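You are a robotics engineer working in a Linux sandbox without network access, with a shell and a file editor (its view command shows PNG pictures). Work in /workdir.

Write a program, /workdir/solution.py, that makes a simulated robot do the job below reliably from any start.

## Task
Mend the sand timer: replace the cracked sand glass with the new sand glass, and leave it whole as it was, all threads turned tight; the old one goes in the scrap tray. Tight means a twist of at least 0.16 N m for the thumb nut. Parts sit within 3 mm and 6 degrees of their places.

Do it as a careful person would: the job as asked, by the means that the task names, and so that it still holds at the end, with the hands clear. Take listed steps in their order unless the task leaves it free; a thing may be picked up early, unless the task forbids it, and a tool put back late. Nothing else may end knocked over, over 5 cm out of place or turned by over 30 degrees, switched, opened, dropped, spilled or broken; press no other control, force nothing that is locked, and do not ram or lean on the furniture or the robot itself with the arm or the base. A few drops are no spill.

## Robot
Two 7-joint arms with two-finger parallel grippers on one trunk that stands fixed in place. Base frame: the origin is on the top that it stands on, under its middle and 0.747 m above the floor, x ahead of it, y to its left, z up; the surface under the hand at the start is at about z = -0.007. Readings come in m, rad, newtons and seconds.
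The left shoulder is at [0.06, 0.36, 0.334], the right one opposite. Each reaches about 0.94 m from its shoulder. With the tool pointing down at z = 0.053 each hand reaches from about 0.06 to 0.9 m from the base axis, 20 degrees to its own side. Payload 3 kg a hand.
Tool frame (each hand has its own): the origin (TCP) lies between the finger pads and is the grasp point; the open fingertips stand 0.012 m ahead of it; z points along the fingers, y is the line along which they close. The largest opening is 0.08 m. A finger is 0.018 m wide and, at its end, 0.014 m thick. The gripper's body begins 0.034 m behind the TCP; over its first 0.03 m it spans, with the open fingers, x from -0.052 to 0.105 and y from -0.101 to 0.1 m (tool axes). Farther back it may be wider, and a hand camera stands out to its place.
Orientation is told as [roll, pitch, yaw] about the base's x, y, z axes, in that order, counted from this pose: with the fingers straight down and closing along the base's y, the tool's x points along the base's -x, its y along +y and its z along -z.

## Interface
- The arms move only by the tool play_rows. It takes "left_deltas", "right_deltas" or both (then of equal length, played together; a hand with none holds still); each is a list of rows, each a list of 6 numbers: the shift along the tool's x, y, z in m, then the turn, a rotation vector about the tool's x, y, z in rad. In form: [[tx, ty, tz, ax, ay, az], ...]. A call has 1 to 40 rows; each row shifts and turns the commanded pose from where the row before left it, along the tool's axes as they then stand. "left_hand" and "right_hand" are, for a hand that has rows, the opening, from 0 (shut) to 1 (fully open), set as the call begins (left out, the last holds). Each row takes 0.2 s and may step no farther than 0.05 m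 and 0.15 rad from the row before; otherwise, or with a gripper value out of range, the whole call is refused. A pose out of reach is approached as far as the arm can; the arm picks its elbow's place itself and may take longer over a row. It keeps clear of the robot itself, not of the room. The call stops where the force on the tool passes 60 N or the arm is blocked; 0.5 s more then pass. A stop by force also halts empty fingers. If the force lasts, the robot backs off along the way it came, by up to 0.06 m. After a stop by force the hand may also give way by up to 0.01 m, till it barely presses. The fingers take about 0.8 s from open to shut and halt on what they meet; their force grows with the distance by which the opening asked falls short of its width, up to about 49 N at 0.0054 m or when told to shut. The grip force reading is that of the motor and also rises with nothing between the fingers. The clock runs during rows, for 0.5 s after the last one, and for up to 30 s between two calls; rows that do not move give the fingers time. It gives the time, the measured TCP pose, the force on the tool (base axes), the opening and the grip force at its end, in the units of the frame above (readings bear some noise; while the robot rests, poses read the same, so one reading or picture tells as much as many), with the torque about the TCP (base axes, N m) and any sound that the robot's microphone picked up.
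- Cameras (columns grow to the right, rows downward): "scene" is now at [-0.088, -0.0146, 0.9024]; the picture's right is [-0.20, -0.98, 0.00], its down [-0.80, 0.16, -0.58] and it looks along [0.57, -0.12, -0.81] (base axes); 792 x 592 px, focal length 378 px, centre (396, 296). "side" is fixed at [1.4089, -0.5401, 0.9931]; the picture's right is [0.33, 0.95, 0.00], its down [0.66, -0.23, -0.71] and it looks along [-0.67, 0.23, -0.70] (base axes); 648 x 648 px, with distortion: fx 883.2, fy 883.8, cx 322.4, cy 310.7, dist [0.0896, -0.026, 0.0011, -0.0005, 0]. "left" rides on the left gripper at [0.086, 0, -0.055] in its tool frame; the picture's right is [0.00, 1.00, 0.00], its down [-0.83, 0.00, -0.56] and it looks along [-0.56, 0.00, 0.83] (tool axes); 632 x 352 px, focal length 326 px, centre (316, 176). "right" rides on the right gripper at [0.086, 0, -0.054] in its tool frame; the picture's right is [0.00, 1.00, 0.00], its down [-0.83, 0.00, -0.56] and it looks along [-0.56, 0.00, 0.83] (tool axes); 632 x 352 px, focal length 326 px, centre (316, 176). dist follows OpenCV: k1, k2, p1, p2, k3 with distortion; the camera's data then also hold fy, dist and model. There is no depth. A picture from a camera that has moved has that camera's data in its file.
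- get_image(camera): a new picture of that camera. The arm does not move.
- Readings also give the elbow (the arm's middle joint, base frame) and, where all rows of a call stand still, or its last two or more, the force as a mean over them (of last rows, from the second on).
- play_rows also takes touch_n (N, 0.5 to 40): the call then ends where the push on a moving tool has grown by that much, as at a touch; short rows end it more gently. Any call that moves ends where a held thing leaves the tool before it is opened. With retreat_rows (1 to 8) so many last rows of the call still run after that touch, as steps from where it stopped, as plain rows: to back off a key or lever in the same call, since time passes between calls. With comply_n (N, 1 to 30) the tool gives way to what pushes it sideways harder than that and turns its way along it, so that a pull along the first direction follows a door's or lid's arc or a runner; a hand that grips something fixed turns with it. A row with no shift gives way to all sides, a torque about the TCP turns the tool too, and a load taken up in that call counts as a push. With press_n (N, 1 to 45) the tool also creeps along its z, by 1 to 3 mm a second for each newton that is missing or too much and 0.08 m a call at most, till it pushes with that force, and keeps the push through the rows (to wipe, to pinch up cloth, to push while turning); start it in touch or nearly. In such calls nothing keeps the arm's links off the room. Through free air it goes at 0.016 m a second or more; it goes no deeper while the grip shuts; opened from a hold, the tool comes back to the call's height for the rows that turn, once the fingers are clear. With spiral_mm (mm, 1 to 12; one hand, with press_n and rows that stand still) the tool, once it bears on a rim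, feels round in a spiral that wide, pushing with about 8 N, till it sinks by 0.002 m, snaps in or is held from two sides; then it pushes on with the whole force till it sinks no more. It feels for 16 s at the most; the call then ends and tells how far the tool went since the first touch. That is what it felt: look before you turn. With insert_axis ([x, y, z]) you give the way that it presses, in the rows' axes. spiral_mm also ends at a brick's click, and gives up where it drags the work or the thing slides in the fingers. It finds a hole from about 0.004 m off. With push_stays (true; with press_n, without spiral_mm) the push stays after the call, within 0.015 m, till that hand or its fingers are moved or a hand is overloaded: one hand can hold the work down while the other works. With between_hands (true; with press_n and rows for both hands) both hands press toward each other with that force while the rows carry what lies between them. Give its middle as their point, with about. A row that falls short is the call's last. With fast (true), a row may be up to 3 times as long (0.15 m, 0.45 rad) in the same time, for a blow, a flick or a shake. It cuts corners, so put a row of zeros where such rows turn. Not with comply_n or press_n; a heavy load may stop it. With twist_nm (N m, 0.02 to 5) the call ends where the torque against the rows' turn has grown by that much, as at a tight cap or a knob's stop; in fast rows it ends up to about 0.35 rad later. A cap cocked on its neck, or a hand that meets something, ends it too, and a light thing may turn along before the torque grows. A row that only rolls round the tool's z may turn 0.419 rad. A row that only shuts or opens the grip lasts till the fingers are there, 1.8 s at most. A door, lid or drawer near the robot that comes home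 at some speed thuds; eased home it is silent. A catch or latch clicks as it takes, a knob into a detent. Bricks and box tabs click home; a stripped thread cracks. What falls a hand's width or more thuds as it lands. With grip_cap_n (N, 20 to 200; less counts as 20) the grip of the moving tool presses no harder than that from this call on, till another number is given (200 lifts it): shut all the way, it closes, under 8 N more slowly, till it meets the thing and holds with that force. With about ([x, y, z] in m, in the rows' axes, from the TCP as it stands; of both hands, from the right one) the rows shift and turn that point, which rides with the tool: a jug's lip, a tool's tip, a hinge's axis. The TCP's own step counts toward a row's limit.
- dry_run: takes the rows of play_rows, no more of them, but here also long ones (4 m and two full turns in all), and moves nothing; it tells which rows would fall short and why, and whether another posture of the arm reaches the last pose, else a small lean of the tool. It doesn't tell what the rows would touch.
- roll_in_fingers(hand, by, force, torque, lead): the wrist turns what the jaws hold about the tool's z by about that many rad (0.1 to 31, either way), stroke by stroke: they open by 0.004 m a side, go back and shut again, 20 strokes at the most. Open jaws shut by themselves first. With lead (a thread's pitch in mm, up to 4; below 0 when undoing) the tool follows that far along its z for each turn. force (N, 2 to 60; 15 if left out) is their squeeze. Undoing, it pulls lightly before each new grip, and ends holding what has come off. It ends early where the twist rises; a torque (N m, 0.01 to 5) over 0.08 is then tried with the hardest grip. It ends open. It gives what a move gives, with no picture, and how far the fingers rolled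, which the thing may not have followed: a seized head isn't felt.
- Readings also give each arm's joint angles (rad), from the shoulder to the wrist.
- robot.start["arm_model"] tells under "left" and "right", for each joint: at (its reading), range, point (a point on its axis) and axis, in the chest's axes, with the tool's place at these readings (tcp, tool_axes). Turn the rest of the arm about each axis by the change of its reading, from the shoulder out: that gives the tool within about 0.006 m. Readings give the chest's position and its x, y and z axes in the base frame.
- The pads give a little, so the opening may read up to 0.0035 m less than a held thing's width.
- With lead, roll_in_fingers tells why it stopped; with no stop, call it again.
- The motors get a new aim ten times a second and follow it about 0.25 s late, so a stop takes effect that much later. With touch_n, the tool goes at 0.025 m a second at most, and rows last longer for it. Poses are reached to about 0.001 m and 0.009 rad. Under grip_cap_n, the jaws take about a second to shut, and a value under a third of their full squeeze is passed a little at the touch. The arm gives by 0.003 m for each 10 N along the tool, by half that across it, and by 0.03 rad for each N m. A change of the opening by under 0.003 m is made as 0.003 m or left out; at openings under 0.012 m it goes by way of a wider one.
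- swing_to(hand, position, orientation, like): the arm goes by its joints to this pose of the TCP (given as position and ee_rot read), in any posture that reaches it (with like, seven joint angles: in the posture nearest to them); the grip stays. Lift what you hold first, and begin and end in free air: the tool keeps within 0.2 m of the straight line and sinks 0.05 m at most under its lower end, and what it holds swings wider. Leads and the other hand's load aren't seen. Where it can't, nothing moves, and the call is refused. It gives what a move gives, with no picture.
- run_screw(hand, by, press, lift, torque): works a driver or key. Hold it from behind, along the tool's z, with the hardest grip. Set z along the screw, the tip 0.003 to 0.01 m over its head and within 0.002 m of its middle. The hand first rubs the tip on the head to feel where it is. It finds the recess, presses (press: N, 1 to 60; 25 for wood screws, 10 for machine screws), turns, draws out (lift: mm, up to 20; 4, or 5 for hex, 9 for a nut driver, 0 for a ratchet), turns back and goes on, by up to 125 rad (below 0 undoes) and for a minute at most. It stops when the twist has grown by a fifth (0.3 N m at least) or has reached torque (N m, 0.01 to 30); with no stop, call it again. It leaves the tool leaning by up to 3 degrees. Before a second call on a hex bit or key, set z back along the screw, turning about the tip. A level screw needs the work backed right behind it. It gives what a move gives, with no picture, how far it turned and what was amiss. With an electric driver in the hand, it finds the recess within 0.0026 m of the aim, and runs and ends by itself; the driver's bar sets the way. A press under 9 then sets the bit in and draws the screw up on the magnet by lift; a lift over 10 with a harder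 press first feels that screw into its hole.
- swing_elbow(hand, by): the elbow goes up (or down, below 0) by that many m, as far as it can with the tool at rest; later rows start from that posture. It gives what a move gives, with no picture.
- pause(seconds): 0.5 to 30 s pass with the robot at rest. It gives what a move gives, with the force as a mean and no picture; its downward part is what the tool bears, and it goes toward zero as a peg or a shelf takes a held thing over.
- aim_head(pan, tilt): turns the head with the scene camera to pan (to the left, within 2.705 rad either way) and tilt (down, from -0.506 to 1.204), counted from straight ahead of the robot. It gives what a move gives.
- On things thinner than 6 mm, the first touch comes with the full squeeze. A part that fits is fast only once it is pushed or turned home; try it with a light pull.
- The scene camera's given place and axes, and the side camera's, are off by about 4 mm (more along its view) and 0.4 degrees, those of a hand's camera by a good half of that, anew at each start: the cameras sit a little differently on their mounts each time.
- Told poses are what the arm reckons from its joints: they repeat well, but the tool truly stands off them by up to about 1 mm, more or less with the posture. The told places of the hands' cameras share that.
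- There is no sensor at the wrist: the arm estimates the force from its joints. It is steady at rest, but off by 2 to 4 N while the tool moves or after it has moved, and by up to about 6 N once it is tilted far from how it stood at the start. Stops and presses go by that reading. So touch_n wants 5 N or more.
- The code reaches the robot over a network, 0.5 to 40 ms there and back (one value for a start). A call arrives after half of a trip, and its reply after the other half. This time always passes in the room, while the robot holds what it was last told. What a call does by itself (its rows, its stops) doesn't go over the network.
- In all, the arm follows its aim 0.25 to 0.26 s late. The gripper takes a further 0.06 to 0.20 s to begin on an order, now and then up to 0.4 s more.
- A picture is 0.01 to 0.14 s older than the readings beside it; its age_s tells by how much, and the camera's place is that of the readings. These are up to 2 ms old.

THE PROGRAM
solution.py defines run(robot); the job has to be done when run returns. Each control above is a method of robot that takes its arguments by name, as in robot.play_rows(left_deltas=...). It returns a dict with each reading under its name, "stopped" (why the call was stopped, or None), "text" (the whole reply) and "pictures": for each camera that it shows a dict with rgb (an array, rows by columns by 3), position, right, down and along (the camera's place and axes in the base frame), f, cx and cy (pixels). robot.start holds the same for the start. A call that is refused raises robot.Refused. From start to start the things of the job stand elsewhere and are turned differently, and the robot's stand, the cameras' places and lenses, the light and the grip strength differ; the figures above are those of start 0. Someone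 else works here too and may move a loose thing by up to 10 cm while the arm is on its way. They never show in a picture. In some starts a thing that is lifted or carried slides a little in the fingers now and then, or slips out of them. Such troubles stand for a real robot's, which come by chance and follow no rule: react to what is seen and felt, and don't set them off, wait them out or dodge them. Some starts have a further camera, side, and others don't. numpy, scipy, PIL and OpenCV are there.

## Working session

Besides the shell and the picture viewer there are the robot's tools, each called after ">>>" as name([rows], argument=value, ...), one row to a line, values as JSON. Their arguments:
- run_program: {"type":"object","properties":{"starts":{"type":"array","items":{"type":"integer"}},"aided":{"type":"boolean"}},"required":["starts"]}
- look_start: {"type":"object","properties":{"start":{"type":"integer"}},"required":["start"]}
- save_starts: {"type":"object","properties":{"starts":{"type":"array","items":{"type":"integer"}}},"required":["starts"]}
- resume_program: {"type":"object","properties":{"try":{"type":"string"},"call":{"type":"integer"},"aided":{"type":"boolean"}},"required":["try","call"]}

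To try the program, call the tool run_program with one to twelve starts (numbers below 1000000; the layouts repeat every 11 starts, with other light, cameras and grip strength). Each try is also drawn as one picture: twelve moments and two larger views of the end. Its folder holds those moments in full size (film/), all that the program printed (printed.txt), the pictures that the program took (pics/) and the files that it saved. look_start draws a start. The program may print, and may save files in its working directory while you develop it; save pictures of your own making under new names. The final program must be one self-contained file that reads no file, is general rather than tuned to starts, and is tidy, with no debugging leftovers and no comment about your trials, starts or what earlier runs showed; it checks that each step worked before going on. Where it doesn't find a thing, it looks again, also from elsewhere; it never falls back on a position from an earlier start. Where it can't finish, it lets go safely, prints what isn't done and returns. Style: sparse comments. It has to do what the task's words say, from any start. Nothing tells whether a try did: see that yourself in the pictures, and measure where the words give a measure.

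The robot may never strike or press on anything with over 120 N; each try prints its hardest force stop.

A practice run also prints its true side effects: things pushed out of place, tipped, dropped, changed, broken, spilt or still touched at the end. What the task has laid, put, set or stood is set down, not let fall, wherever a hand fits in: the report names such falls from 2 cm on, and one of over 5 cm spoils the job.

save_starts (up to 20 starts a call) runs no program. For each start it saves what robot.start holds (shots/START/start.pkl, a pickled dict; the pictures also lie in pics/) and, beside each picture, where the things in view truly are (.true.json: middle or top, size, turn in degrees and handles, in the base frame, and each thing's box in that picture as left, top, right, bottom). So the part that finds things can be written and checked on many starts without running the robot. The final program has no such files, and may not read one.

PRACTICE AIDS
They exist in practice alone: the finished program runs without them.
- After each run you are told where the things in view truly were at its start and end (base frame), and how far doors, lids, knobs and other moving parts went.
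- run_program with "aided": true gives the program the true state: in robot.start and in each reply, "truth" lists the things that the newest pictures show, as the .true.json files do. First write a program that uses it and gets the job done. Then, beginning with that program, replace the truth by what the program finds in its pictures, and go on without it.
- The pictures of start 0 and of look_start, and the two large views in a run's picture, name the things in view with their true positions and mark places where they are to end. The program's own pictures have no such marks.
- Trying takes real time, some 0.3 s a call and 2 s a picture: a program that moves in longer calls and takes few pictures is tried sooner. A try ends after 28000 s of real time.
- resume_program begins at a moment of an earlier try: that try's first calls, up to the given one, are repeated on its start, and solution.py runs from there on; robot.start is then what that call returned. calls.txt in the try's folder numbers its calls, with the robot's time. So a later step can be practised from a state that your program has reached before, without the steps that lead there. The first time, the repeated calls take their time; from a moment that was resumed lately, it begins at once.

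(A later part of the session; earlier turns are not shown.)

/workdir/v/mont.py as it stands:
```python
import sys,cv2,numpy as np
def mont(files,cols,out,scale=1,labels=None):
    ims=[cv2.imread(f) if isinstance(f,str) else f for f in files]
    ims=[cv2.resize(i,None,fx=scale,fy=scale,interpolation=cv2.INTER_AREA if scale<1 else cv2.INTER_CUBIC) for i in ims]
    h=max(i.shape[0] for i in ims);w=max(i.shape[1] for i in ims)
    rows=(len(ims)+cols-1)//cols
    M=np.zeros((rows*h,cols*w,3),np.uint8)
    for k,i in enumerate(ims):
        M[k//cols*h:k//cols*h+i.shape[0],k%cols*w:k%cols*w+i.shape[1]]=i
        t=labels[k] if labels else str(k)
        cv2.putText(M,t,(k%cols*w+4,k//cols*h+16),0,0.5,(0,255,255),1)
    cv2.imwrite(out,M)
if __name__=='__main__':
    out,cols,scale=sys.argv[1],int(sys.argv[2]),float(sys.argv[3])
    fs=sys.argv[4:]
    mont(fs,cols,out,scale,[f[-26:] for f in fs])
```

```bash
cd /workdir; for s in 3 6; do sed -n '6,29p' runs/005_start$s/printed.txt | sed 's/stop None//; s/, /,/g' | paste - - | awk '{print $1,$2,$6,$7,$9,$11,$15}' | sed "s/'timer',//;s/'thumb',//"; done; d=runs/005_start3/pics; ls $d/*png | tail -3; python3 v/mont.py v/a.png 2 1 $(ls $d/*left.png | tail -2)
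```

```text
6 grip [0.5041,0.079,0.1739] [0.002,0.0,2.244] [0.3,0.8,1.0] [-0.3,-0.1,0.07] [([0.544,0.058,0.081],61.0,0),([0.504,0.079,0.167],61.0,0)]
7 press [0.5051,0.0786,0.174] [0.002,0.0,2.244] [-5.2,4.7,17.6] [-0.35,0.08,0.04] [([0.544,0.057,0.081],61.0,0),([0.505,0.079,0.167],61.0,0)]
8 t [0.5052,0.0782,0.174] [0.002,0.002,2.25] [-4.8,4.9,17.9] [-0.38,0.04,0.04] [([0.545,0.057,0.081],62.0,0),([0.505,0.078,0.167],62.0,0)]
9 t [0.5052,0.0782,0.174] [0.002,0.001,2.26] [-4.2,1.5,17.0] [-0.17,0.15,-0.15] [([0.545,0.057,0.081],62.0,0),([0.505,0.078,0.167],62.0,0)]
10 t [0.5052,0.0782,0.174] [0.002,0.002,2.267] [-4.1,1.7,17.1] [-0.25,0.18,-0.16] [([0.545,0.057,0.081],62.0,0),([0.505,0.078,0.167],62.0,0)]
11 t [0.5052,0.0782,0.174] [0.002,0.002,2.279] [-3.7,1.1,16.6] [-0.21,0.26,-0.14] [([0.545,0.057,0.081],62.0,0),([0.505,0.078,0.167],63.0,0)]
12 t [0.5052,0.0782,0.174] [0.002,0.002,2.293] [-2.6,1.6,15.3] [-0.03,0.1,0.03] [([0.545,0.057,0.081],62.0,0),([0.505,0.078,0.167],64.0,0)]
13 t [0.5055,0.0783,0.1739] [0.002,0.004,2.395] [-6.1,1.1,16.1] [-0.3,-0.05,0.08] [([0.545,0.057,0.081],61.0,0),([0.505,0.079,0.167],73.0,0)]
14 t [0.5055,0.0783,0.174] [0.002,0.004,2.496] [-5.8,1.0,15.8] [-0.49,-0.12,0.01] [([0.545,0.057,0.081],61.0,0),([0.505,0.078,0.167],79.0,0)]
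15 t [0.5055,0.0783,0.174] [0.002,0.005,2.592] [-1.9,0.3,13.6] [-0.19,0.23,0.03] [([0.545,0.057,0.081],61.0,0),([0.505,0.079,0.167],84.0,0)]
16 unpress [0.5047,0.0787,0.174] [0.003,0.005,2.592] [2.9,-2.2,-1.2] [-0.28,0.15,0.03] [([0.544,0.057,0.081],61.0,0),([0.504,0.079,0.167],84.0,0)]
17 undo [0.5037,0.079,0.1747] [0.001,-0.002,1.279] [0.2,-1.9,1.4] [0.03,0.29,0.09] turns
6 grip [0.3823,-0.0788,0.1686] [0.0,-0.002,-1.301] [0.9,-0.1,-0.7] [0.14,0.05,0.01] [([0.424,-0.062,0.077],112.0,0),([0.382,-0.079,0.162],112.0,0)]
7 press [0.3837,-0.0785,0.1686] [-0.002,0.0,-1.301] [-5.2,-5.2,19.6] [0.08,0.38,-0.06] [([0.425,-0.061,0.077],112.0,0),([0.383,-0.078,0.162],112.0,0)]
8 t [0.3841,-0.0782,0.1686] [-0.002,0.0,-1.293] [-4.9,-4.5,20.3] [-0.03,0.11,-0.1] [([0.425,-0.061,0.077],112.0,0),([0.383,-0.078,0.162],112.0,0)]
9 t [0.3841,-0.0781,0.1687] [0.0,0.0,-1.285] [-1.8,-2.2,19.3] [0.04,0.26,-0.11] [([0.425,-0.061,0.077],112.0,0),([0.384,-0.078,0.162],113.0,0)]
10 t [0.3841,-0.0781,0.1687] [0.0,0.002,-1.272] [-1.6,-2.7,18.0] [0.08,0.21,-0.06] [([0.425,-0.061,0.077],112.0,0),([0.384,-0.078,0.162],113.0,0)]
11 t [0.3842,-0.0781,0.1687] [0.0,0.002,-1.264] [-2.0,-3.0,18.2] [0.01,0.12,-0.1] [([0.425,-0.061,0.077],112.0,0),([0.384,-0.078,0.162],114.0,0)]
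12 t [0.3842,-0.0781,0.1687] [0.0,0.002,-1.25] [-1.3,-2.4,18.5] [0.05,0.27,0.02] [([0.425,-0.061,0.077],112.0,0),([0.384,-0.078,0.162],115.0,0)]
13 t [0.3842,-0.0781,0.1687] [0.0,0.002,-1.152] [-5.7,-4.1,17.1] [0.27,-0.22,0.01] [([0.425,-0.061,0.077],112.0,0),([0.384,-0.078,0.162],120.0,0)]
14 t [0.3843,-0.078,0.1687] [0.002,0.003,-1.052] [-4.6,-2.2,18.2] [-0.24,0.04,-0.09] [([0.425,-0.061,0.077],112.0,0),([0.384,-0.078,0.162],126.0,0)]
15 t [0.3842,-0.078,0.1687] [0.002,0.004,-0.95] [-2.6,-2.6,18.6] [-0.07,0.09,0.04] [([0.425,-0.061,0.077],112.0,0),([0.384,-0.078,0.162],132.0,0)]
16 unpress [0.3828,-0.0787,0.1686] [0.002,0.004,-0.95] [-1.3,0.3,-2.0] [0.14,0.06,0.01] [([0.424,-0.062,0.077],112.0,0),([0.382,-0.079,0.162],132.0,0)]
17 undo [0.3822,-0.079,0.1694] [0.002,0.0,-2.187] [-2.6,-0.9,-1.1] [0.07,-0.2,0.01] turns
runs/005_start3/pics/071_left.png
runs/005_start3/pics/073_left.png
runs/005_start3/pics/074_side.png
```

View /workdir/v/a.png

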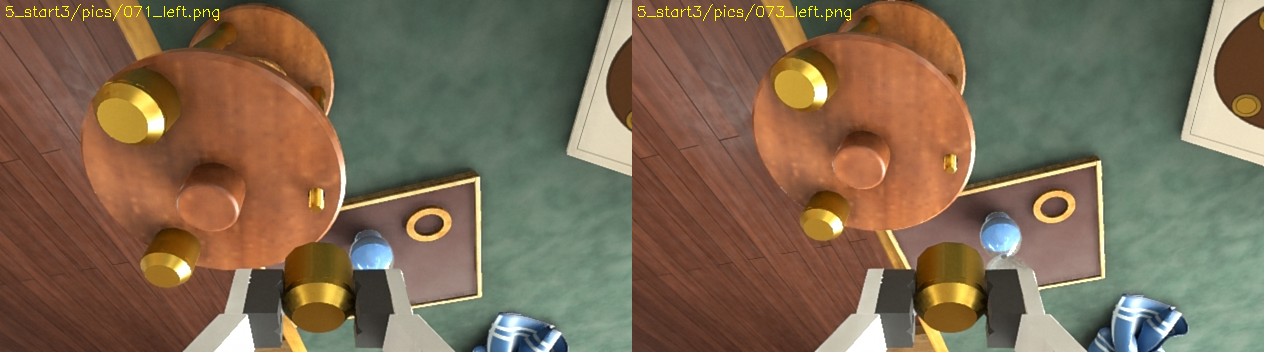

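```bash
cd /workdir/dev && cat > lib1.py <<'E'
import math, json, pickle
import numpy as np
import cv2
from scipy.spatial.transform import Rotation as Rot

R0 = np.diag([-1.0, 1.0, -1.0])
def rot_of(rpy): return Rot.from_euler('xyz', rpy).as_matrix() @ R0
def down(yaw): return rot_of([0, 0, yaw])
LOG=open('log.txt','w')
def log(*a):
    print(*a,file=LOG,flush=True)
def f(v): return '['+','.join('%g'%x for x in np.round(v,4))+']'
Z=[0.]*6
class B:
    def __init__(s, robot):
        s.r = robot; s.st = dict(robot.start); s.n=0; s.seen={}
        s.left=A(s,'left'); s.right=A(s,'right')
    def call(s, name, **k):
        o = getattr(s.r, name)(**k)
        s.n+=1
        s.st.update(o)
        return o
    def pic(s,c):
        o=s.call('get_image',camera=c); log(s.n,'pic',c)
        return o['pictures'][c]
    def things(s,name):
        return [t for t in s.st['truth'] if t['name']==name]
    def tr(s,*names):
        log('      ',' '.join('%s%s y%g t%s'%(t['name'][:7],f(t.get('centre',[0])),t['yaw'],t.get('tilt')) for t in s.st['truth'] if any(n in t['name'] for n in names)))
class A:
    def __init__(s,b,h):
        s.b=b;s.h=h;s.sync()
    def g(s,k): return s.b.st[s.h+'_'+k]
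    def pose(s): return np.array(s.g('position'), float), rot_of(s.g('ee_rot'))
    def sync(s): s.p,s.R=s.pose()
    def brief(s,tag,o):
        L=[l for l in o['text'].split('\n') if not l.startswith(('right','chest','head','left','time'))]
        log(s.b.n,tag,s.b.st['time_s'],'p',f(s.g('position')),'e',f((s.pose()[0]-s.p)*1000),f(s.g('ee_rot')),'F',f(s.g('ft_force')),'T',f(s.g('ft_torque')),s.g('opening'),s.g('gripper_force'),*L)
    def play(s,rows,tag='',hand=None,**k):
        for i in range(0,len(rows),40):
            a={s.h+'_deltas':[[float(v) for v in r] for r in rows[i:i+40]]}
            if hand is not None: a[s.h+'_hand']=float(hand)
            o=s.b.call('play_rows',**a,**k)
            for r in rows[i:i+40]:
                s.p=s.p+s.R@np.array(r[:3]); s.R=s.R@Rot.from_rotvec(r[3:]).as_matrix()
            s.brief(tag,o)
            if o['stopped'] or 'press_n' in k: s.sync(); break
        return o
    def go(s,p,R=None,tag='go',step=0.04,hand=None,still=0,**k):
        p=np.array(p,float)
        if R is None: R=s.R
        rv = Rot.from_matrix(s.R.T @ R).as_rotvec()
        n = int(max(1, math.ceil(np.linalg.norm(p-s.p)/step), math.ceil(np.linalg.norm(rv)/0.14)))
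        rows=[np.r_[(s.R @ Rot.from_rotvec(rv*i/n).as_matrix()).T @ (p-s.p)/n, rv/n] for i in range(n)]
        return s.play(rows+[Z]*still,tag,hand,**k)
    def by(s,d,tag='by',**k): return s.go(s.p+np.array(d),None,tag,**k)
    def settle(s,p,n=2):
        for i in range(n):
            e=np.array(p)-s.pose()[0]
            if np.linalg.norm(e[:2])<0.0003: break
            s.by(e,'settle')
    def grip(s,w,**k): return s.play([Z],'grip',hand=w/0.08,**k)
    def roll(s,a,dz=0,rate=0.41,tag='roll',**k):
        m=math.ceil(abs(a)/rate)
        return s.play([[0,0,dz/m,0,0,a/m]]*m,tag,**k)
    def room(s):
        q=s.g('joint angles')[6]
        return (2.0-q,q+3.57) if s.h=='right' else (q+3.57,2.0-q)
E
cat > e5.py <<'E'
def undo(b,a,n,c):
    u=(c-n); u[2]=0; u/=np.linalg.norm(u)
    a.go([n[0],n[1],n[2]+0.07],hand=0.375)
    a.roll(a.room()[0]-0.3)
    a.go([n[0],n[1],n[2]+0.02]); a.settle([n[0],n[1],n[2]+0.02])
    a.by([0,0,-0.014],step=0.01)
    a.grip(0)
    a.by(u*0.001+[0,0,-0.008],step=0.003)
    a.roll(-0.4,rate=0.1); b.tr('frame','nut')
    a.by(-u*0.001+[0,0,0.008],step=0.003)
    tot=0.4; st=4.31
    for k in range(12):
        a.roll(-st,-0.001*st/6.283); tot+=st; st=4.71
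        log('turns',tot/6.283); b.tr('frame','nut')
        if tot/6.283>5.5:
            z=a.pose()[0][2]
            a.by([0,0,0.004],'pull',step=0.002,still=2)
            if a.pose()[0][2]-z>0.003: break
            a.by([0,0,-0.004],step=0.002)
        a.grip(0.030); a.roll(st); a.grip(0)
    a.by([0,0,0.06],step=0.02)
def run(robot):
    b=B(robot); a=b.left
    c=np.array(b.things('timer frame')[0]['centre'])
    N=[np.array(t['centre']) for t in b.things('thumb nut')]
    b.right.go([0.4,-0.45,0.42])
    z0=0.004
    for k,n in enumerate(N):
        undo(b,a,n,c); b.pic('left')
        a.roll(2.3); 
        s=np.array([0.44+0.06*k,0.40,0.26])
        a.go(s,down(0))
        a.go([s[0],s[1],z0+0.03]); 
        a.by([0,0,-0.02],touch_n=5,step=0.002); b.tr('nut')
        a.grip(0.04); a.by([0,0,0.05]); b.pic('left'); b.tr('nut')
        a.go(s)
        T=b.things('timer frame')
        a.go([c[0],c[1],0.26]); b.pic('left')
        c=np.array(b.things('timer frame')[0]['centre'])
        on=[np.array(t['centre']) for t in b.things('thumb nut')]
        for j in range(k+1,3): N[j]=min(on,key=lambda q:np.linalg.norm(q-N[j]))
    print('calls',b.n)
    a.go([c[0],c[1],0.22],hand=0.5); b.pic('left'); a.settle([c[0],c[1],0.22])
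    a.by([0,0,0.1715-0.22],step=0.015); b.pic('left')
    a.grip(0); b.tr('frame','plate')
    a.by([0,0,0.004],step=0.002,still=2); b.tr('frame','plate')
    a.by([0,0,0.01],step=0.002,still=2); b.tr('frame','plate')
    a.by([0,0,0.07],step=0.02); b.pic('left'); b.pic('side'); b.tr('')
    a.go([0.45,-0.09,0.26]); a.go([0.45,-0.09,0.04]); a.by([0,0,-0.03],touch_n=5,step=0.002); a.grip(0.05); a.by([0,0,0.06]); b.pic('left'); a.go([0.45,-0.09,0.26])
    a.go([c[0],c[1],0.24],hand=1); b.pic('left'); b.tr('')
    a.go([c[0]-0.04,c[1],0.20]); b.pic('left'); b.pic('side')
    print(b.st['truth'])
    print('calls',b.n)
E
cat lib1.py e5.py > ../solution.py
```

```text
(no output)
```

>>> run_program(starts=[3], aided=true)

```text
start 3: the program ran to its end; ended at 350 s after 202 calls; force stops 0; side effects: none; picture: runs/006_start3/film.png
truly, at the start (base frame, m): timer frame middle [0.544, 0.058, 0.081], turned 61.0 degrees; new sand glass middle [0.501, 0.269, 0.062], turned -107.0 degrees; top plate middle [0.544, 0.058, 0.16], turned 61.0 degrees; thumb nut middle [0.504, 0.079, 0.167], turned 61.0 degrees; thumb nut middle [0.545, 0.013, 0.167], turned 61.0 degrees; thumb nut middle [0.582, 0.081, 0.167], turned 61.0 degrees; cracked sand glass middle [0.544, 0.058, 0.084], turned 61.0 degrees; scrap tray top [0.497, -0.222, 0.0], turned 103.0 degrees; scrap tray middle [0.497, -0.222, 0.011], turned 103.0 degrees; spares board middle [0.509, 0.312, 0.003], turned 89.0 degrees
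truly, at the end (base frame, m): timer frame middle [0.543, 0.059, 0.081], turned 67.0 degrees; new sand glass middle [0.501, 0.269, 0.062], turned -107.0 degrees; cork cup middle [0.543, 0.058, 0.141], turned 67.0 degrees; top plate middle [0.447, -0.089, 0.009], turned 67.0 degrees; thumb nut middle [0.44, 0.399, 0.016], turned -169.0 degrees; thumb nut middle [0.497, 0.398, 0.016], turned -71.0 degrees; thumb nut middle [0.559, 0.397, 0.016], turned -83.0 degrees; cracked sand glass middle [0.543, 0.058, 0.084], turned 67.0 degrees; scrap tray top [0.497, -0.222, 0.0], turned 103.0 degrees; spares board middle [0.509, 0.312, 0.003], turned 89.0 degrees; scrap tray middle [0.497, -0.222, 0.011], turned 103.0 degrees; timer leaflet middle [0.173, 0.021, 0.129], turned 83.0 degrees
calls 179
[{'name': 'timer frame', 'centre': [0.543, 0.059, 0.081], 'size': [0.116, 0.116, 0.17], 'yaw': 67.0, 'tilt': 0, 'foot_top_z': [-0.004, 0.167]}, {'name': 'new sand glass', 'centre': [0.501, 0.269, 0.062], 'size': [0.047, 0.047, 0.116], 'yaw': -107.0, 'tilt': 0, 'foot_top_z': [0.004, 0.12]}, {'name': 'cork cup', 'centre': [0.543, 0.058, 0.141], 'size': [0.048, 0.048, 0.011], 'yaw': 67.0, 'tilt': 0, 'foot_top_z': [0.135, 0.146]}, {'name': 'top plate', 'centre': [0.447, -0.089, 0.009], 'size': [0.115, 0.115, 0.026], 'yaw': 67.0, 'tilt': 0, 'foot_top_z': [-0.004, 0.022]}, {'name': 'thumb nut', 'centre': [0.44, 0.399, 0.016], 'size': [0.024, 0.023, 0.02], 'yaw': -169.0, 'tilt': 12, 'foot_top_z': [0.004, 0.029]}, {'name': 'thumb nut', 'centre': [0.497, 0.398, 0.016], 'size': [0.024, 0.023, 0.02], 'yaw': -71.0, 'tilt': 12, 'foot_top_z': [0.003, 0.029]}, {'name': 'thumb nut', 'centre': [0.559, 0.397, 0.016], 'size': [0.024, 0.023, 0.02], 'yaw': -83.0, 'tilt': 12, 'foot_top_z': [0.004, 0.029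]}, {'name': 'cracked sand glass', 'centre': [0.543, 0.058, 0.084], 'size': [0.047, 0.047, 0.116], 'yaw': 67.0, 'tilt': 0, 'foot_top_z': [0.026, 0.142]}, {'name': 'scrap tray', 'top': [0.497, -0.222, 0.0], 'size': [0.104, 0.164], 'yaw': 103.0}, {'name': 'spares board', 'centre': [0.509, 0.312, 0.003], 'size': [0.2, 0.26, 0.014], 'yaw': 89.0, 'tilt': 0, 'foot_top_z': [-0.004, 0.01]}, {'name': 'scrap tray', 'centre': [0.497, -0.222, 0.011], 'size': [0.11, 0.17, 0.03], 'yaw': 103.0, 'tilt': 0, 'foot_top_z': [-0.004, 0.026]}, {'name': 'timer leaflet', 'centre': [0.173, 0.021, 0.129], 'size': [0.42, 0.193, 0.265], 'yaw': 83.0, 'tilt': 0, 'foot_top_z': [-0.004, 0.262]}]
calls 202
```

```bash
cd /workdir; d=$(ls -d runs/* | tail -1); ls $d; grep -A1 -E "turns" $d/log.txt | grep -v '^--' | paste - - | cut -c1-150 | sed -n '1,9p'; grep -E "pull|touch|settle" $d/log.txt | cut -c1-260; tail -32 $d/log.txt | head -14 | cut -c1-200
```

```text
calls.txt
film
film.png
log.txt
pics
printed.txt
solution.py
turns 0.7496418908164889	       timer f[0.543,0.058,0.081] y61 t0 thumb n[0.504,0.08,0.167] y-28 t0 thumb n[0.544,0.013,0.167] y61 t0 thumb n[0.582,0.
turns 1.4992837816329778	       timer f[0.544,0.058,0.081] y61 t0 thumb n[0.504,0.08,0.168] y-118 t0 thumb n[0.545,0.013,0.167] y61 t0 thumb n[0.582,0
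turns 2.2489256724494666	       timer f[0.544,0.059,0.081] y63 t0 thumb n[0.504,0.08,0.169] y152 t0 thumb n[0.546,0.014,0.167] y63 t0 thumb n[0.582,0.
turns 2.9985675632659556	       timer f[0.544,0.059,0.081] y63 t0 thumb n[0.504,0.08,0.17] y62 t0 thumb n[0.546,0.014,0.167] y63 t0 thumb n[0.582,0.08
turns 3.7482094540824447	       timer f[0.544,0.059,0.081] y63 t0 thumb n[0.504,0.08,0.17] y-29 t0 thumb n[0.547,0.014,0.167] y63 t0 thumb n[0.582,0.0
turns 4.497851344898933	       timer f[0.544,0.059,0.081] y63 t0 thumb n[0.504,0.079,0.171] y-118 t0 thumb n[0.547,0.014,0.167] y63 t0 thumb n[0.582,0
turns 5.247493235715422	       timer f[0.544,0.059,0.081] y63 t0 thumb n[0.504,0.08,0.172] y152 t0 thumb n[0.546,0.014,0.167] y63 t0 thumb n[0.582,0.0
turns 5.997135126531911	       timer f[0.544,0.06,0.081] y63 t0 thumb n[0.504,0.08,0.173] y62 t0 thumb n[0.546,0.015,0.167] y63 t0 thumb n[0.582,0.084
turns 6.7467770173484	       timer f[0.544,0.06,0.081] y62 t0 thumb n[0.505,0.081,0.174] y-27 t0 thumb n[0.545,0.015,0.167] y62 t0 thumb n[0.582,0.084
39 pull 78.9 p [0.5035,0.0798,0.1838] e [-0.5,0.8,0.8665] [0.014,0.002,0.857] F [-0.7,-0.2,-11.1] T [0.1,0.24,0.04] 0.023 62.9
45 pull 91.1 p [0.5039,0.0797,0.1866] e [-0.1,0.7,2.9169] [0.003,0,0.857] F [0,-1,0.1] T [0.01,-0.02,-0.06] 0.0223 62.9
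51 pull 101.6 p [0.5037,0.0796,0.1887] e [-0.3,0.6,4.2672] [0.002,0,0.86] F [0.7,-0.1,-1] T [-0.07,-0.1,0.05] 0.0225 63.0
67 settle 122.5 p [0.5452,0.0156,0.1876] e [-1.2,-0.9,-1] [0,0.002,2.347] F [0.3,-1.3,-0.6] T [-0.06,-0.03,0.08] 0.0297 0.1
68 settle 123.3 p [0.5465,0.0146,0.1867] e [-0.7,-1.3,-1.3] [0,0,2.347] F [0.1,-2.4,0.9] T [0.06,-0.06,0.06] 0.0297 0.2
103 pull 192.8 p [0.5458,0.0151,0.1832] e [-1.3881,-0.8118,-0.7334] [-0.007,0.004,0.775] F [0.6,-1.5,-10.6] T [-0.32,0.04,-0.09] 0.023 63.3
109 pull 203.4 p [0.5463,0.0149,0.1873] e [-0.8866,-1.0133,2.6169] [0,0.002,0.775] F [0,0.1,-1.5] T [-0.21,-0.01,-0.01] 0.0223 63.1
125 settle 225.4 p [0.5786,0.085,0.1874] e [-1,-1.7,-1] [-0.005,-0.003,2.505] F [1.1,-0.1,0.2] T [-0.08,0.13,-0.02] 0.0304 0.1
126 settle 226.1 p [0.5775,0.0848,0.1871] e [-1.5,-1.9,-0.9] [-0.005,-0.003,2.505] F [2,0.2,0] T [-0.02,0.17,-0.01] 0.0304 0.1
161 pull 295.9 p [0.5783,0.0852,0.1838] e [-0.7297,-1.5,-0.1334] [0,-0.007,0.927] F [-1.8,-0.8,-7] T [0.19,-0.47,-0.09] 0.023 63.1
167 pull 307.1 p [0.5775,0.0853,0.1877] e [-1.5334,-1.4,3.017] [0.003,0,0.925] F [-0.1,0.6,-1.9] T [-0.07,-0.02,0.02] 0.023 63.1
182 settle 326.0 p [0.5431,0.059,0.22] e [-2.2,-0.4,-0.1] [0.003,-0.003,0.004] F [0.6,0.6,2.1] T [-0.24,-0.06,-0.07] 0.0398 0.1
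       thumb n[0.44,0.399,0.016] y-169 t12 thumb n[0.497,0.398,0.016] y-71 t12 thumb n[0.559,0.397,0.016] y-83 t12
177 go 320.3 p [0.5595,0.4003,0.26] e [-0.5,0.3,0] [0.003,-0.003,0.004] F [0.6,0.5,-0.2] T [-0.26,-0.04,0.03] 0.0398 0.0
178 go 323.4 p [0.5389,0.0593,0.2595] e [-2.1,0.3,-0.5] [0.002,-0.003,0.004] F [1.4,-0.5,-1.6] T [-0.05,0.03,0.01] 0.0398 0.0
179 pic left
180 go 325.2 p [0.5407,0.0586,0.2199] e [-2.3,-0.4,-0.1] [0.003,-0.003,0.004] F [-0.2,0.5,-0.2] T [-0.18,-0.12,0] 0.0398 0.1
181 pic left
182 settle 326.0 p [0.5431,0.059,0.22] e [-2.2,-0.4,-0.1] [0.003,-0.003,0.004] F [0.6,0.6,2.1] T [-0.24,-0.06,-0.07] 0.0398 0.1
183 by 327.4 p [0.5432,0.0599,0.1712] e [-2.1,0.5,-0.4] [0.003,-0.002,0.004] F [0.8,-3.4,2.3] T [0.2,-0.03,0.06] 0.0398 0.0
184 pic left
185 grip 328.6 p [0.5435,0.0595,0.1714] e [-1.8,0.1,-0.2] [0.003,-0.003,0.004] F [0.3,-3.5,2.2] T [0.24,-0.08,0] 0.0246 62.7
       timer f[0.543,0.059,0.081] y67 t0 top pla[0.542,0.06,0.16] y67 t0
186 by 330.1 p [0.5434,0.0594,0.1749] e [-1.9,0,-0.7] [0.003,-0.003,0.004] F [-0.7,-2.6,-0.9] T [0.08,-0.17,-0.04] 0.0246 63.1
       timer f[0.543,0.059,0.081] y67 t0 top pla[0.542,0.06,0.164] y67 t0
187 by 332.2 p [0.5433,0.0588,0.1853] e [-2,-0.6,-0.3] [0.003,-0.003,0.004] F [-0.7,-0.6,-1.9] T [-0.15,-0.12,-0.03] 0.0246 63.0
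```

```bash
cd /workdir; d=runs/006_start3; grep -v '^  ' $d/log.txt | sed -n '2,14p;47,75p' | cut -c1-210 | sed 's/ T \[[^]]*\]//'; ls $d/pics/*png | xargs -n1 basename | tr '\n' ' '
```

```text
2 go 4.0 p [0.5037,0.0786,0.2371] e [-0.3,-0.4,0.1] [0.001,0.002,0] F [-0.6,-0.7,1.6] 0.0299 0.1
3 roll 6.5 p [0.5039,0.0794,0.2363] e [-0.1,0.4,-0.7] [0.002,0,2.424] F [-0.4,-2,0] 0.0299 0.0
4 go 7.5 p [0.5041,0.0788,0.1862] e [0.1,-0.2,-0.8] [0,0,2.433] F [0.6,0.6,2.5] 0.0299 0.0
5 by 8.4 p [0.5041,0.079,0.1725] e [0.1,0,-0.5] [0,0,2.433] F [0.1,-0.6,1.3] 0.0299 0.0
6 grip 9.3 p [0.5039,0.079,0.1726] e [-0.1,0,-0.4] [0,0,2.433] F [-0.9,-0.8,1.3] 0.0225 62.7
7 by 10.5 p [0.5053,0.0784,0.1725] e [0.4146,-0.1352,7.5] [0,0.004,2.433] F [-7.5,2.5,21.1] 0.0225 63.3
8 roll 11.8 p [0.5058,0.0774,0.1726] e [0.9146,-1.1352,7.6] [0,0.007,2.835] F [-5.1,-0.7,16.8] 0.0225 62.7
9 by 13.0 p [0.5043,0.0793,0.1725] e [0.3,0.3,-0.5] [0,0.005,2.834] F [1.1,-1.6,-0.2] 0.0225 63.4
10 roll 15.8 p [0.5041,0.0796,0.1731] e [0.1,0.6,-0.586] [-0.002,0.004,0.86] F [0.1,-2.1,-2.7] 0.0225 62.7
turns 0.7496418908164889
11 grip 16.7 p [0.5041,0.0794,0.1738] e [0.1,0.4,0.114] [-0.002,0.004,0.859] F [-0.4,-1.1,-2.8] 0.0297 0.1
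12 roll 19.6 p [0.504,0.0789,0.1735] e [-0,-0.1,-0.186] [0,0.002,2.429] F [1.2,-1.5,-1] 0.0297 0.0
13 grip 20.6 p [0.5041,0.079,0.1735] e [0.1,0,-0.186] [0,0.002,2.431] F [1.3,-1.1,0.2] 0.023 62.7
39 pull 78.9 p [0.5035,0.0798,0.1838] e [-0.5,0.8,0.8665] [0.014,0.002,0.857] F [-0.7,-0.2,-11.1] 0.023 62.9
40 by 80.1 p [0.5038,0.079,0.1822] e [-0.2,0,3.2665] [0.009,-0.002,0.857] F [-3.8,-1.2,-2.1] 0.023 63.1
41 grip 82.7 p [0.5035,0.0791,0.181] e [-0.5,0.1,2.0665] [-0.004,-0.002,0.857] F [-1.9,-1.7,1.7] 0.0299 0.0
42 roll 85.6 p [0.5041,0.0796,0.1822] e [0.1,0.6,3.2665] [-0.002,0,2.425] F [-1.9,-2.9,-0.6] 0.0299 0.1
43 grip 86.6 p [0.5039,0.0798,0.1822] e [-0.1,0.8,3.2665] [-0.002,0,2.434] F [-3.2,-1.6,0.8] 0.0223 62.9
44 roll 89.5 p [0.5038,0.0796,0.1838] e [-0.2,0.6,4.1169] [0.003,0.002,0.86] F [-2.6,-0.1,-0.5] 0.0223 63.3
turns 6.7467770173484
45 pull 91.1 p [0.5039,0.0797,0.1866] e [-0.1,0.7,2.9169] [0.003,0,0.857] F [0,-1,0.1] 0.0223 62.9
46 by 92.2 p [0.5036,0.0795,0.1832] e [-0.4,0.5,3.5169] [0.003,0,0.857] F [-1.1,0.9,0.9] 0.0223 62.9
47 grip 93.2 p [0.5037,0.0795,0.1832] e [-0.3,0.5,3.5169] [0.003,0,0.857] F [-0.2,0.4,1.7] 0.0304 0.0
48 roll 96.2 p [0.5038,0.0793,0.1831] e [-0.2,0.3,3.4169] [0,0.005,2.426] F [-1.8,0.7,0.7] 0.0304 0.0
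49 grip 97.1 p [0.5039,0.0794,0.1832] e [-0.1,0.4,3.5169] [0,0.005,2.437] F [-0.3,1.1,0.3] 0.0225 62.5
50 roll 100.1 p [0.5036,0.0795,0.1846] e [-0.4,0.5,4.1672] [0.003,-0.001,0.863] F [-2,0.6,-0.4] 0.0225 62.5
turns 7.496418908164889
51 pull 101.6 p [0.5037,0.0796,0.1887] e [-0.3,0.6,4.2672] [0.002,0,0.86] F [0.7,-0.1,-1] 0.0225 63.0
52 by 102.8 p [0.5035,0.0798,0.2481] e [-0.5,0.8,3.6672] [0.002,0,0.86] F [-0.3,0,-1.8] 0.0225 62.6
53 pic left
54 roll 104.9 p [0.5038,0.0794,0.2489] e [-0.2,0.4,4.4672] [0.005,0.004,-1.436] F [-1.3,-0.6,0.3] 0.0225 62.7
55 go 107.8 p [0.4392,0.4008,0.264] e [-0.8,0.8,4] [-0.001,-0.002,0.007] F [-0.8,-1.7,-0.1] 0.0225 63.1
56 go 109.5 p [0.44,0.4005,0.038] e [0,0.5,4] [-0.002,-0.003,0.003] F [-1.4,1,-0.3] 0.0225 63.0
57 by 111.3 p [0.4394,0.4006,0.029] e [-0.6,0.6,15] [-0.002,-0.002,0.005] F [-2.1,-2,1.3] 0.0225 62.9 stopped in row 6 (left hand): the force on the tool changed by as much as was asked; the 
58 grip 112.2 p [0.4394,0.4006,0.0289] e [0,0,-0.1] [-0.002,-0.002,0.005] F [-1.6,-2.2,0.7] 0.0396 0.1
59 by 113.2 p [0.4393,0.4002,0.0786] e [-0.1,-0.4,-0.4] [0,-0.002,0.005] F [-1.4,-0.2,0.4] 0.0396 0.0
60 pic left
61 go 114.9 p [0.4398,0.3997,0.26] e [-0.2,-0.3,0] [-0.002,-0.002,0.005] F [-0.4,-0.4,-0.2] 0.0396 0.0
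62 go 117.3 p [0.5435,0.0558,0.2594] e [-0.5,-2.2,-0.6] [0.002,0,0.005] F [-1.6,1.8,0.1] 0.0396 0.1
63 pic left
64 go 118.3 p [0.5458,0.0136,0.2355] e [-0.2,-1.4,-1.5] [0.002,0,0.005] F [0.7,-0.7,-0.4] 0.0297 0.0
65 roll 120.8 p [0.5457,0.014,0.2357] e [-0.3,-1,-1.3] [0,0.002,2.339] F [-0.7,-1.4,2] 0.0297 0.1
000_left.png 000_right.png 000_scene.png 000_side.png 069_left.png 077_left.png 081_left.png 139_left.png 147_left.png 150_left.png 204_left.png 212_left.png 215_left.png 217_left.png 220_left.png 226_left.png 227_side.png 233_left.png 237_left.png 239_left.png 240_side.png 
```

```bash
cd /workdir; d=runs/006_start3; grep -v '^  ' $d/log.txt | grep -v turns| sed -n '14,39p' | awk '{printf "%s %s %s | ",$1,$2,$7}'; echo; grep "stopped in" $d/log.txt | cut -c1-400; d=$d/pics; python3 v/mont.py v/a.png 3 1 $d/{212,215,220,226,233,237,239}_left.png
```

```text
14 roll [-0.2,0.4,-0.2356] | 15 grip [0.3,0.2,0.3644] | 16 roll [0.1,0.5,0.2644] | 17 grip [-0,0.4,0.2644] | 18 roll [-0.1,0.3,0.2147] | 19 grip [0.1,0.4,0.5147] | 20 roll [-0.7,0.4,0.9147] | 21 grip [-0.6,0.6,0.9147] | 22 roll [-0.3,0.3,1.1651] | 23 grip [-0.3,0.3,1.0651] | 24 roll [0.1,0.2,1.5651] | 25 grip [0.1,0.3,1.6651] | 26 roll [-0.1,0.2,1.5155] | 27 grip [-0.1,0.2,1.5155] | 28 roll [-0.3,0.4,2.2155] | 29 grip [-0.2,0.4,2.2155] | 30 roll [0.1,0.3,2.2658] | 31 grip [0.1,0.3,2.2658] | 32 roll [-0.1,0.3,2.2658] | 33 grip [-0,0.4,2.3658] | 34 roll [-0,0.7,2.4162] | 35 grip [0.2,0.5,2.9162] | 36 roll [0.1,0,2.4162] | 37 grip [0.1,0,2.4162] | 38 roll [-0.2,0.6,2.5665] | 39 pull [-0.5,0.8,0.8665] | 
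57 by 111.3 p [0.4394,0.4006,0.029] e [-0.6,0.6,15] [-0.002,-0.002,0.005] F [-2.1,-2,1.3] T [0.16,-0.27,0.1] 0.0225 62.9 stopped in row 6 (left hand): the force on the tool changed by as much as was asked; the commanded pose now lies on the row's line, as far along as the tool got
115 by 212.8 p [0.4996,0.4,0.0279] e [-0.4,-0,13.9] [0,0.005,0] F [-0.2,-0.6,1.2] T [0.1,-0.04,-0.08] 0.0223 63.1 stopped in row 7 (left hand): the force on the tool changed by as much as was asked; the commanded pose now lies on the row's line, as far along as the tool got
173 by 316.5 p [0.5596,0.3988,0.0279] e [-0.4,-1.2,13.9] [0.003,-0.003,0.004] F [-2.2,-0.1,2.4] T [-0.17,-0.41,-0.03] 0.023 62.8 stopped in row 7 (left hand): the force on the tool changed by as much as was asked; the commanded pose now lies on the row's line, as far along as the tool got
193 by 340.9 p [0.4477,-0.0891,0.0207] e [-2.3,0.9,10.7] [0.003,-0.003,0.004] F [-1.8,-0.9,3.2] T [-0.01,-0.21,-0.1] 0.0246 63.0 stopped in row 12 (left hand): the force on the tool changed by as much as was asked; the commanded pose now lies on the row's line, as far along as the tool got
```

View /workdir/v/a.png

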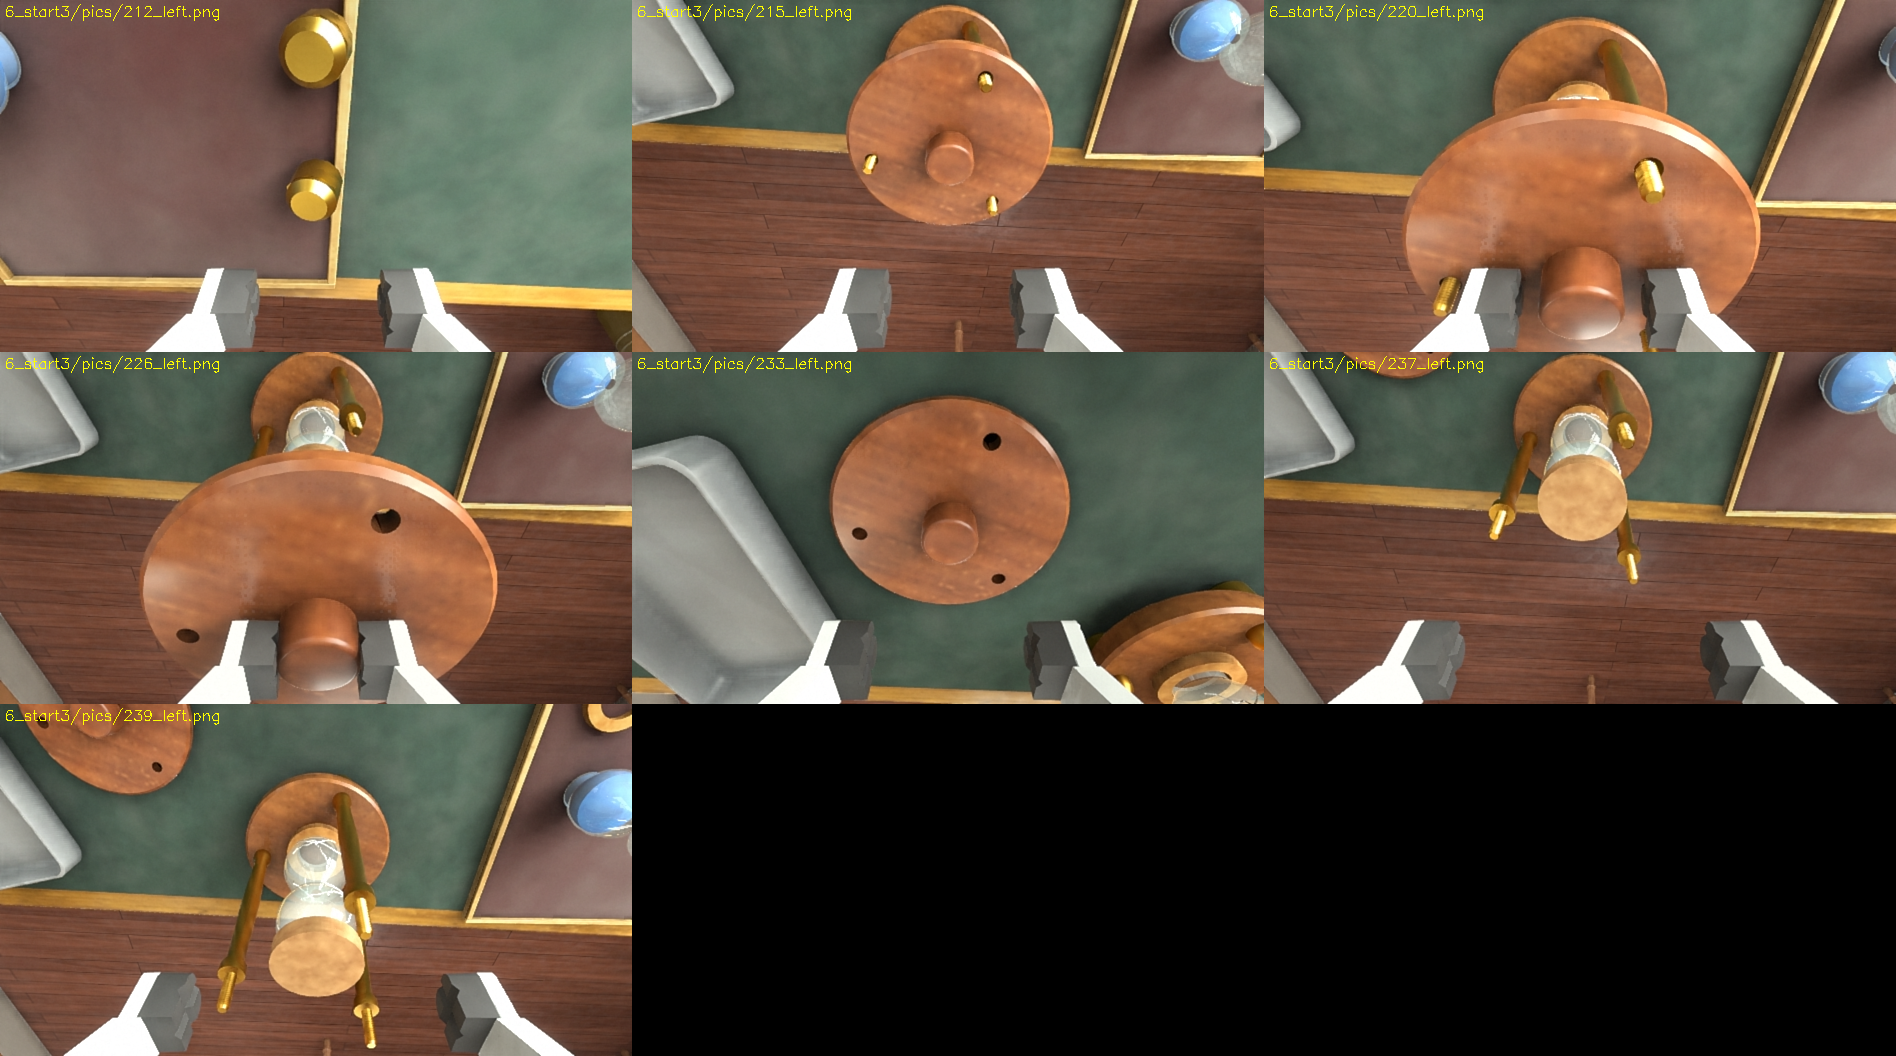

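```bash
cd /workdir/dev && cat > ov.py <<'E'
import cv2,json,numpy as np
def load(p):
    c=json.load(open(p.replace('.png','.json')))
    c={k:(np.array(v) if isinstance(v,list) else v) for k,v in c.items()}
    c['rgb']=cv2.imread(p)[:,:,::-1].copy()
    return c
def proj(c,P):
    d=np.asarray(P)-c['position']
    z=d@c['along']
    return np.stack([c['cx']+c['f']*(d@c['right'])/z,c['cy']+c['f']*(d@c['down'])/z],-1)
def ray(c,u,v):
    return c['along']+c['right']*(u-c['cx'])/c['f']+c['down']*(v-c['cy'])/c['f']
def at_z(c,u,v,z):
    r=ray(c,u,v); return c['position']+r*(z-c['position'][2])/r[2]
def zoom(c,box,s,grid=10):
    x0,y0,x1,y1=box
    im=cv2.resize(c['rgb'][y0:y1,x0:x1,::-1],None,fx=s,fy=s,interpolation=cv2.INTER_CUBIC)
    return im
E
cat > /tmp/z.py <<'E'
import sys;sys.path.insert(0,'/workdir/dev');sys.path.insert(0,'/workdir/v')
from ov import *
from mont import mont
def rect(c,ctr,w,z0,z1,s=5000):
    # resample on the vertical plane through ctr that faces the camera
    d=ctr-c['position'][:2]; d/=np.linalg.norm(d); t=np.array([d[1],-d[0]])
    X,Zz=np.meshgrid(np.arange(-w,w,1/s),np.arange(z1,z0,-1/s))
    P=np.stack([ctr[0]+X*t[0],ctr[1]+X*t[1],Zz],-1)
    uv=(proj(c,P)-0.5).astype(np.float32)
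    im=cv2.remap(c['rgb'][:,:,::-1],uv[...,0],uv[...,1],cv2.INTER_CUBIC)
    for z in np.arange(0,z1,0.01):
        y=int((z1-z)*s); cv2.line(im,(0,y),(25,y),(0,255,255)); cv2.putText(im,'%d'%round(z*1000),(26,y+4),0,.4,(0,255,255))
    for x in np.arange(-0.06,0.061,0.01):
        u=int((x+w)*s); cv2.line(im,(u,0),(u,15),(0,255,255))
    return im
c=load('/workdir/runs/002_start3/pics/014_left.png'); print(c['position'])
a=rect(c,np.array([0.544,0.058]),0.07,-0.01,0.19)
c=load('/workdir/runs/002_start3/pics/020_left.png'); print(c['position'])
b=rect(c,np.array([0.501,0.269]),0.05,-0.03,0.17)
cv2.imwrite('/workdir/v/a.png',np.hstack([a,b[:a.shape[0]]]))
E
python3 /tmp/z.py
```

```text
[0.5444 0.2799 0.1359]
[0.3543 0.2695 0.2158]
```

View /workdir/v/a.png

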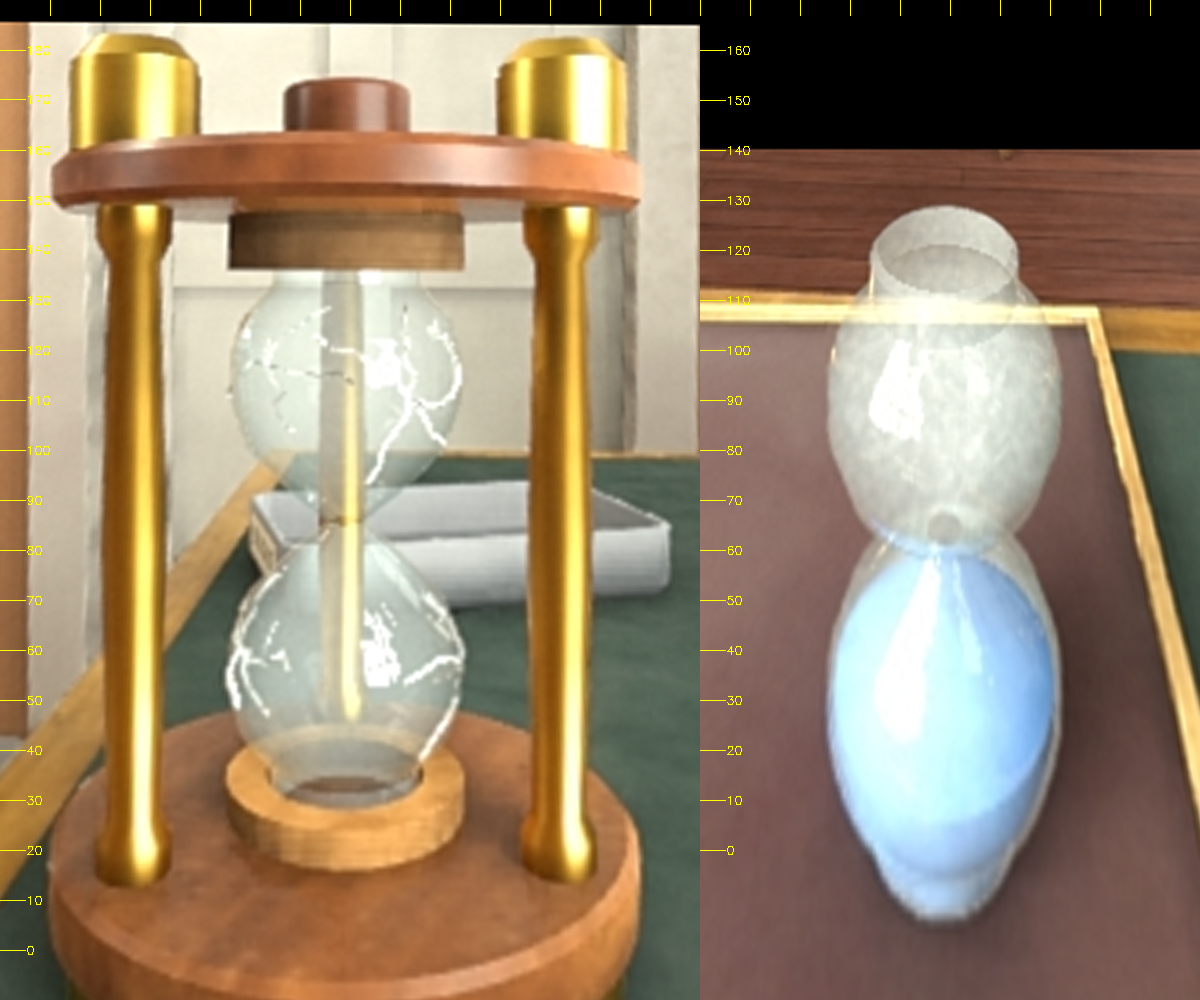

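```bash
cd /workdir/dev && python3 - <<'E'
s=open('lib1.py').read()
s=s.replace("if o['stopped'] or 'press_n' in k: s.sync(); break","if o['stopped'] or 'press_n' in k: s.p=s.pose()[0]; break")
s=s.replace("""            if np.linalg.norm(e[:2])<0.0003: break
            s.by(e,'settle')""","""            if np.linalg.norm(e)<0.0005: break
            s.by(e,'settle')
        s.p=np.array(p,float)""")
open('lib1.py','w').write(s)
E
cat > e6.py <<'E'
def run(robot):
    b=B(robot); a=b.left
    zt=-0.004
    a.R=down(0)
    b.pic('left')
    def C(n,i=0): return np.array(b.things(n)[i]['centre'])
    c=C('cork cup'); yaw=math.radians(67+90-180)
    R=down(yaw)
    def pick(p,z,w,name,R=R):
        a.go([p[0],p[1],max(a.p[2],z+0.05)],R,hand=w/0.08)
        a.go([p[0],p[1],z+0.025]); a.settle([p[0],p[1],z+0.025]); b.pic('left')
        a.by([0,0,-0.025],step=0.01,touch_n=8); a.grip(0,grip_cap_n=20); b.pic('left'); b.tr(*name)
        a.by([0,0,0.004],step=0.002,still=2); b.tr(*name)
        a.by([0,0,0.012],step=0.004,still=2); b.tr(*name)
    def put(p,z,w,name):
        a.go([p[0],p[1],a.p[2]]); a.go([p[0],p[1],z+0.012]); a.settle([p[0],p[1],z+0.012]); b.pic('left'); b.tr(*name)
        a.by([0,0,-0.02],step=0.002,touch_n=5); b.tr(*name); a.grip(w); b.tr(*name); a.by([0,0,0.05],step=0.02); b.pic('left'); b.tr(*name)
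    pick(c,zt+0.153,0.057,('cork','crack'))
    a.by([0,0,0.06]); b.pic('left')
    put([0.44,0.39-0.03],0.004+0.014,0.06,('cork',))
    a.by([0,0,0.2])
    g=C('cracked sand glass')
    a.go([g[0],g[1],0.24]); b.pic('left')
    pick(g,zt+0.149,0.042,('crack',))
    a.by([0,0,0.15],step=0.02); b.pic('left'); b.tr('crack')
    put([0.497,-0.222],0.119,0.05,('crack',))
    a.by([0,0,0.1])
    c=C('timer frame')
    a.go([c[0],c[1],0.24]); b.pic('left'); a.go([c[0]-0.05,c[1],0.2]); b.pic('left');a.go([c[0],c[1],0.24])
    g=C('new sand glass')
    pick(g,0.123,0.042,('new',))
    a.go([g[0],g[1],0.31]); b.pic('left')
    a.go([c[0],c[1],0.31]); b.pic('left')
    a.go([c[0],c[1],0.22]); b.pic('left')
    off=C('new sand glass')-a.pose()[0]; log('off',off)
    put(c-off,zt+0.149,0.042,('new','frame'))
    a.by([0,0,0.05])
    a.go([0.44,0.36,0.25]); b.pic('left')
    k=C('cork cup')
    pick(k,0.004+0.014,0.06,('cork',))
    a.go([k[0],k[1],0.23])
    a.go([c[0],c[1],0.2]); b.pic('left'); 
    off=C('cork cup')-a.pose()[0]; log('off',off)
    put(C('new sand glass')-off,zt+0.153,0.057,('cork','new'))
    a.go([c[0],c[1],0.24],down(0))
    a.go([0.447,-0.089,0.24]); b.pic('left')
    k=C('top plate')
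    pick(k,zt+0.0245,0.045,('plate',),down(0))
    a.go([k[0],k[1],0.24]);a.go([c[0],c[1],0.24]);b.pic('left')
    off=C('top plate')-a.pose()[0]; log('off',off); b.tr('plate','frame')
    p=C('timer frame')-off
    a.go([p[0],p[1],zt+0.2]); a.settle([p[0],p[1],zt+0.2]); b.pic('left')
    a.by([0,0,-0.03],step=0.002,touch_n=5); b.tr('plate','frame'); b.pic('left')
    print('calls',b.n)
E
cat lib1.py e6.py > ../solution.py
```

```text
(no output)
```

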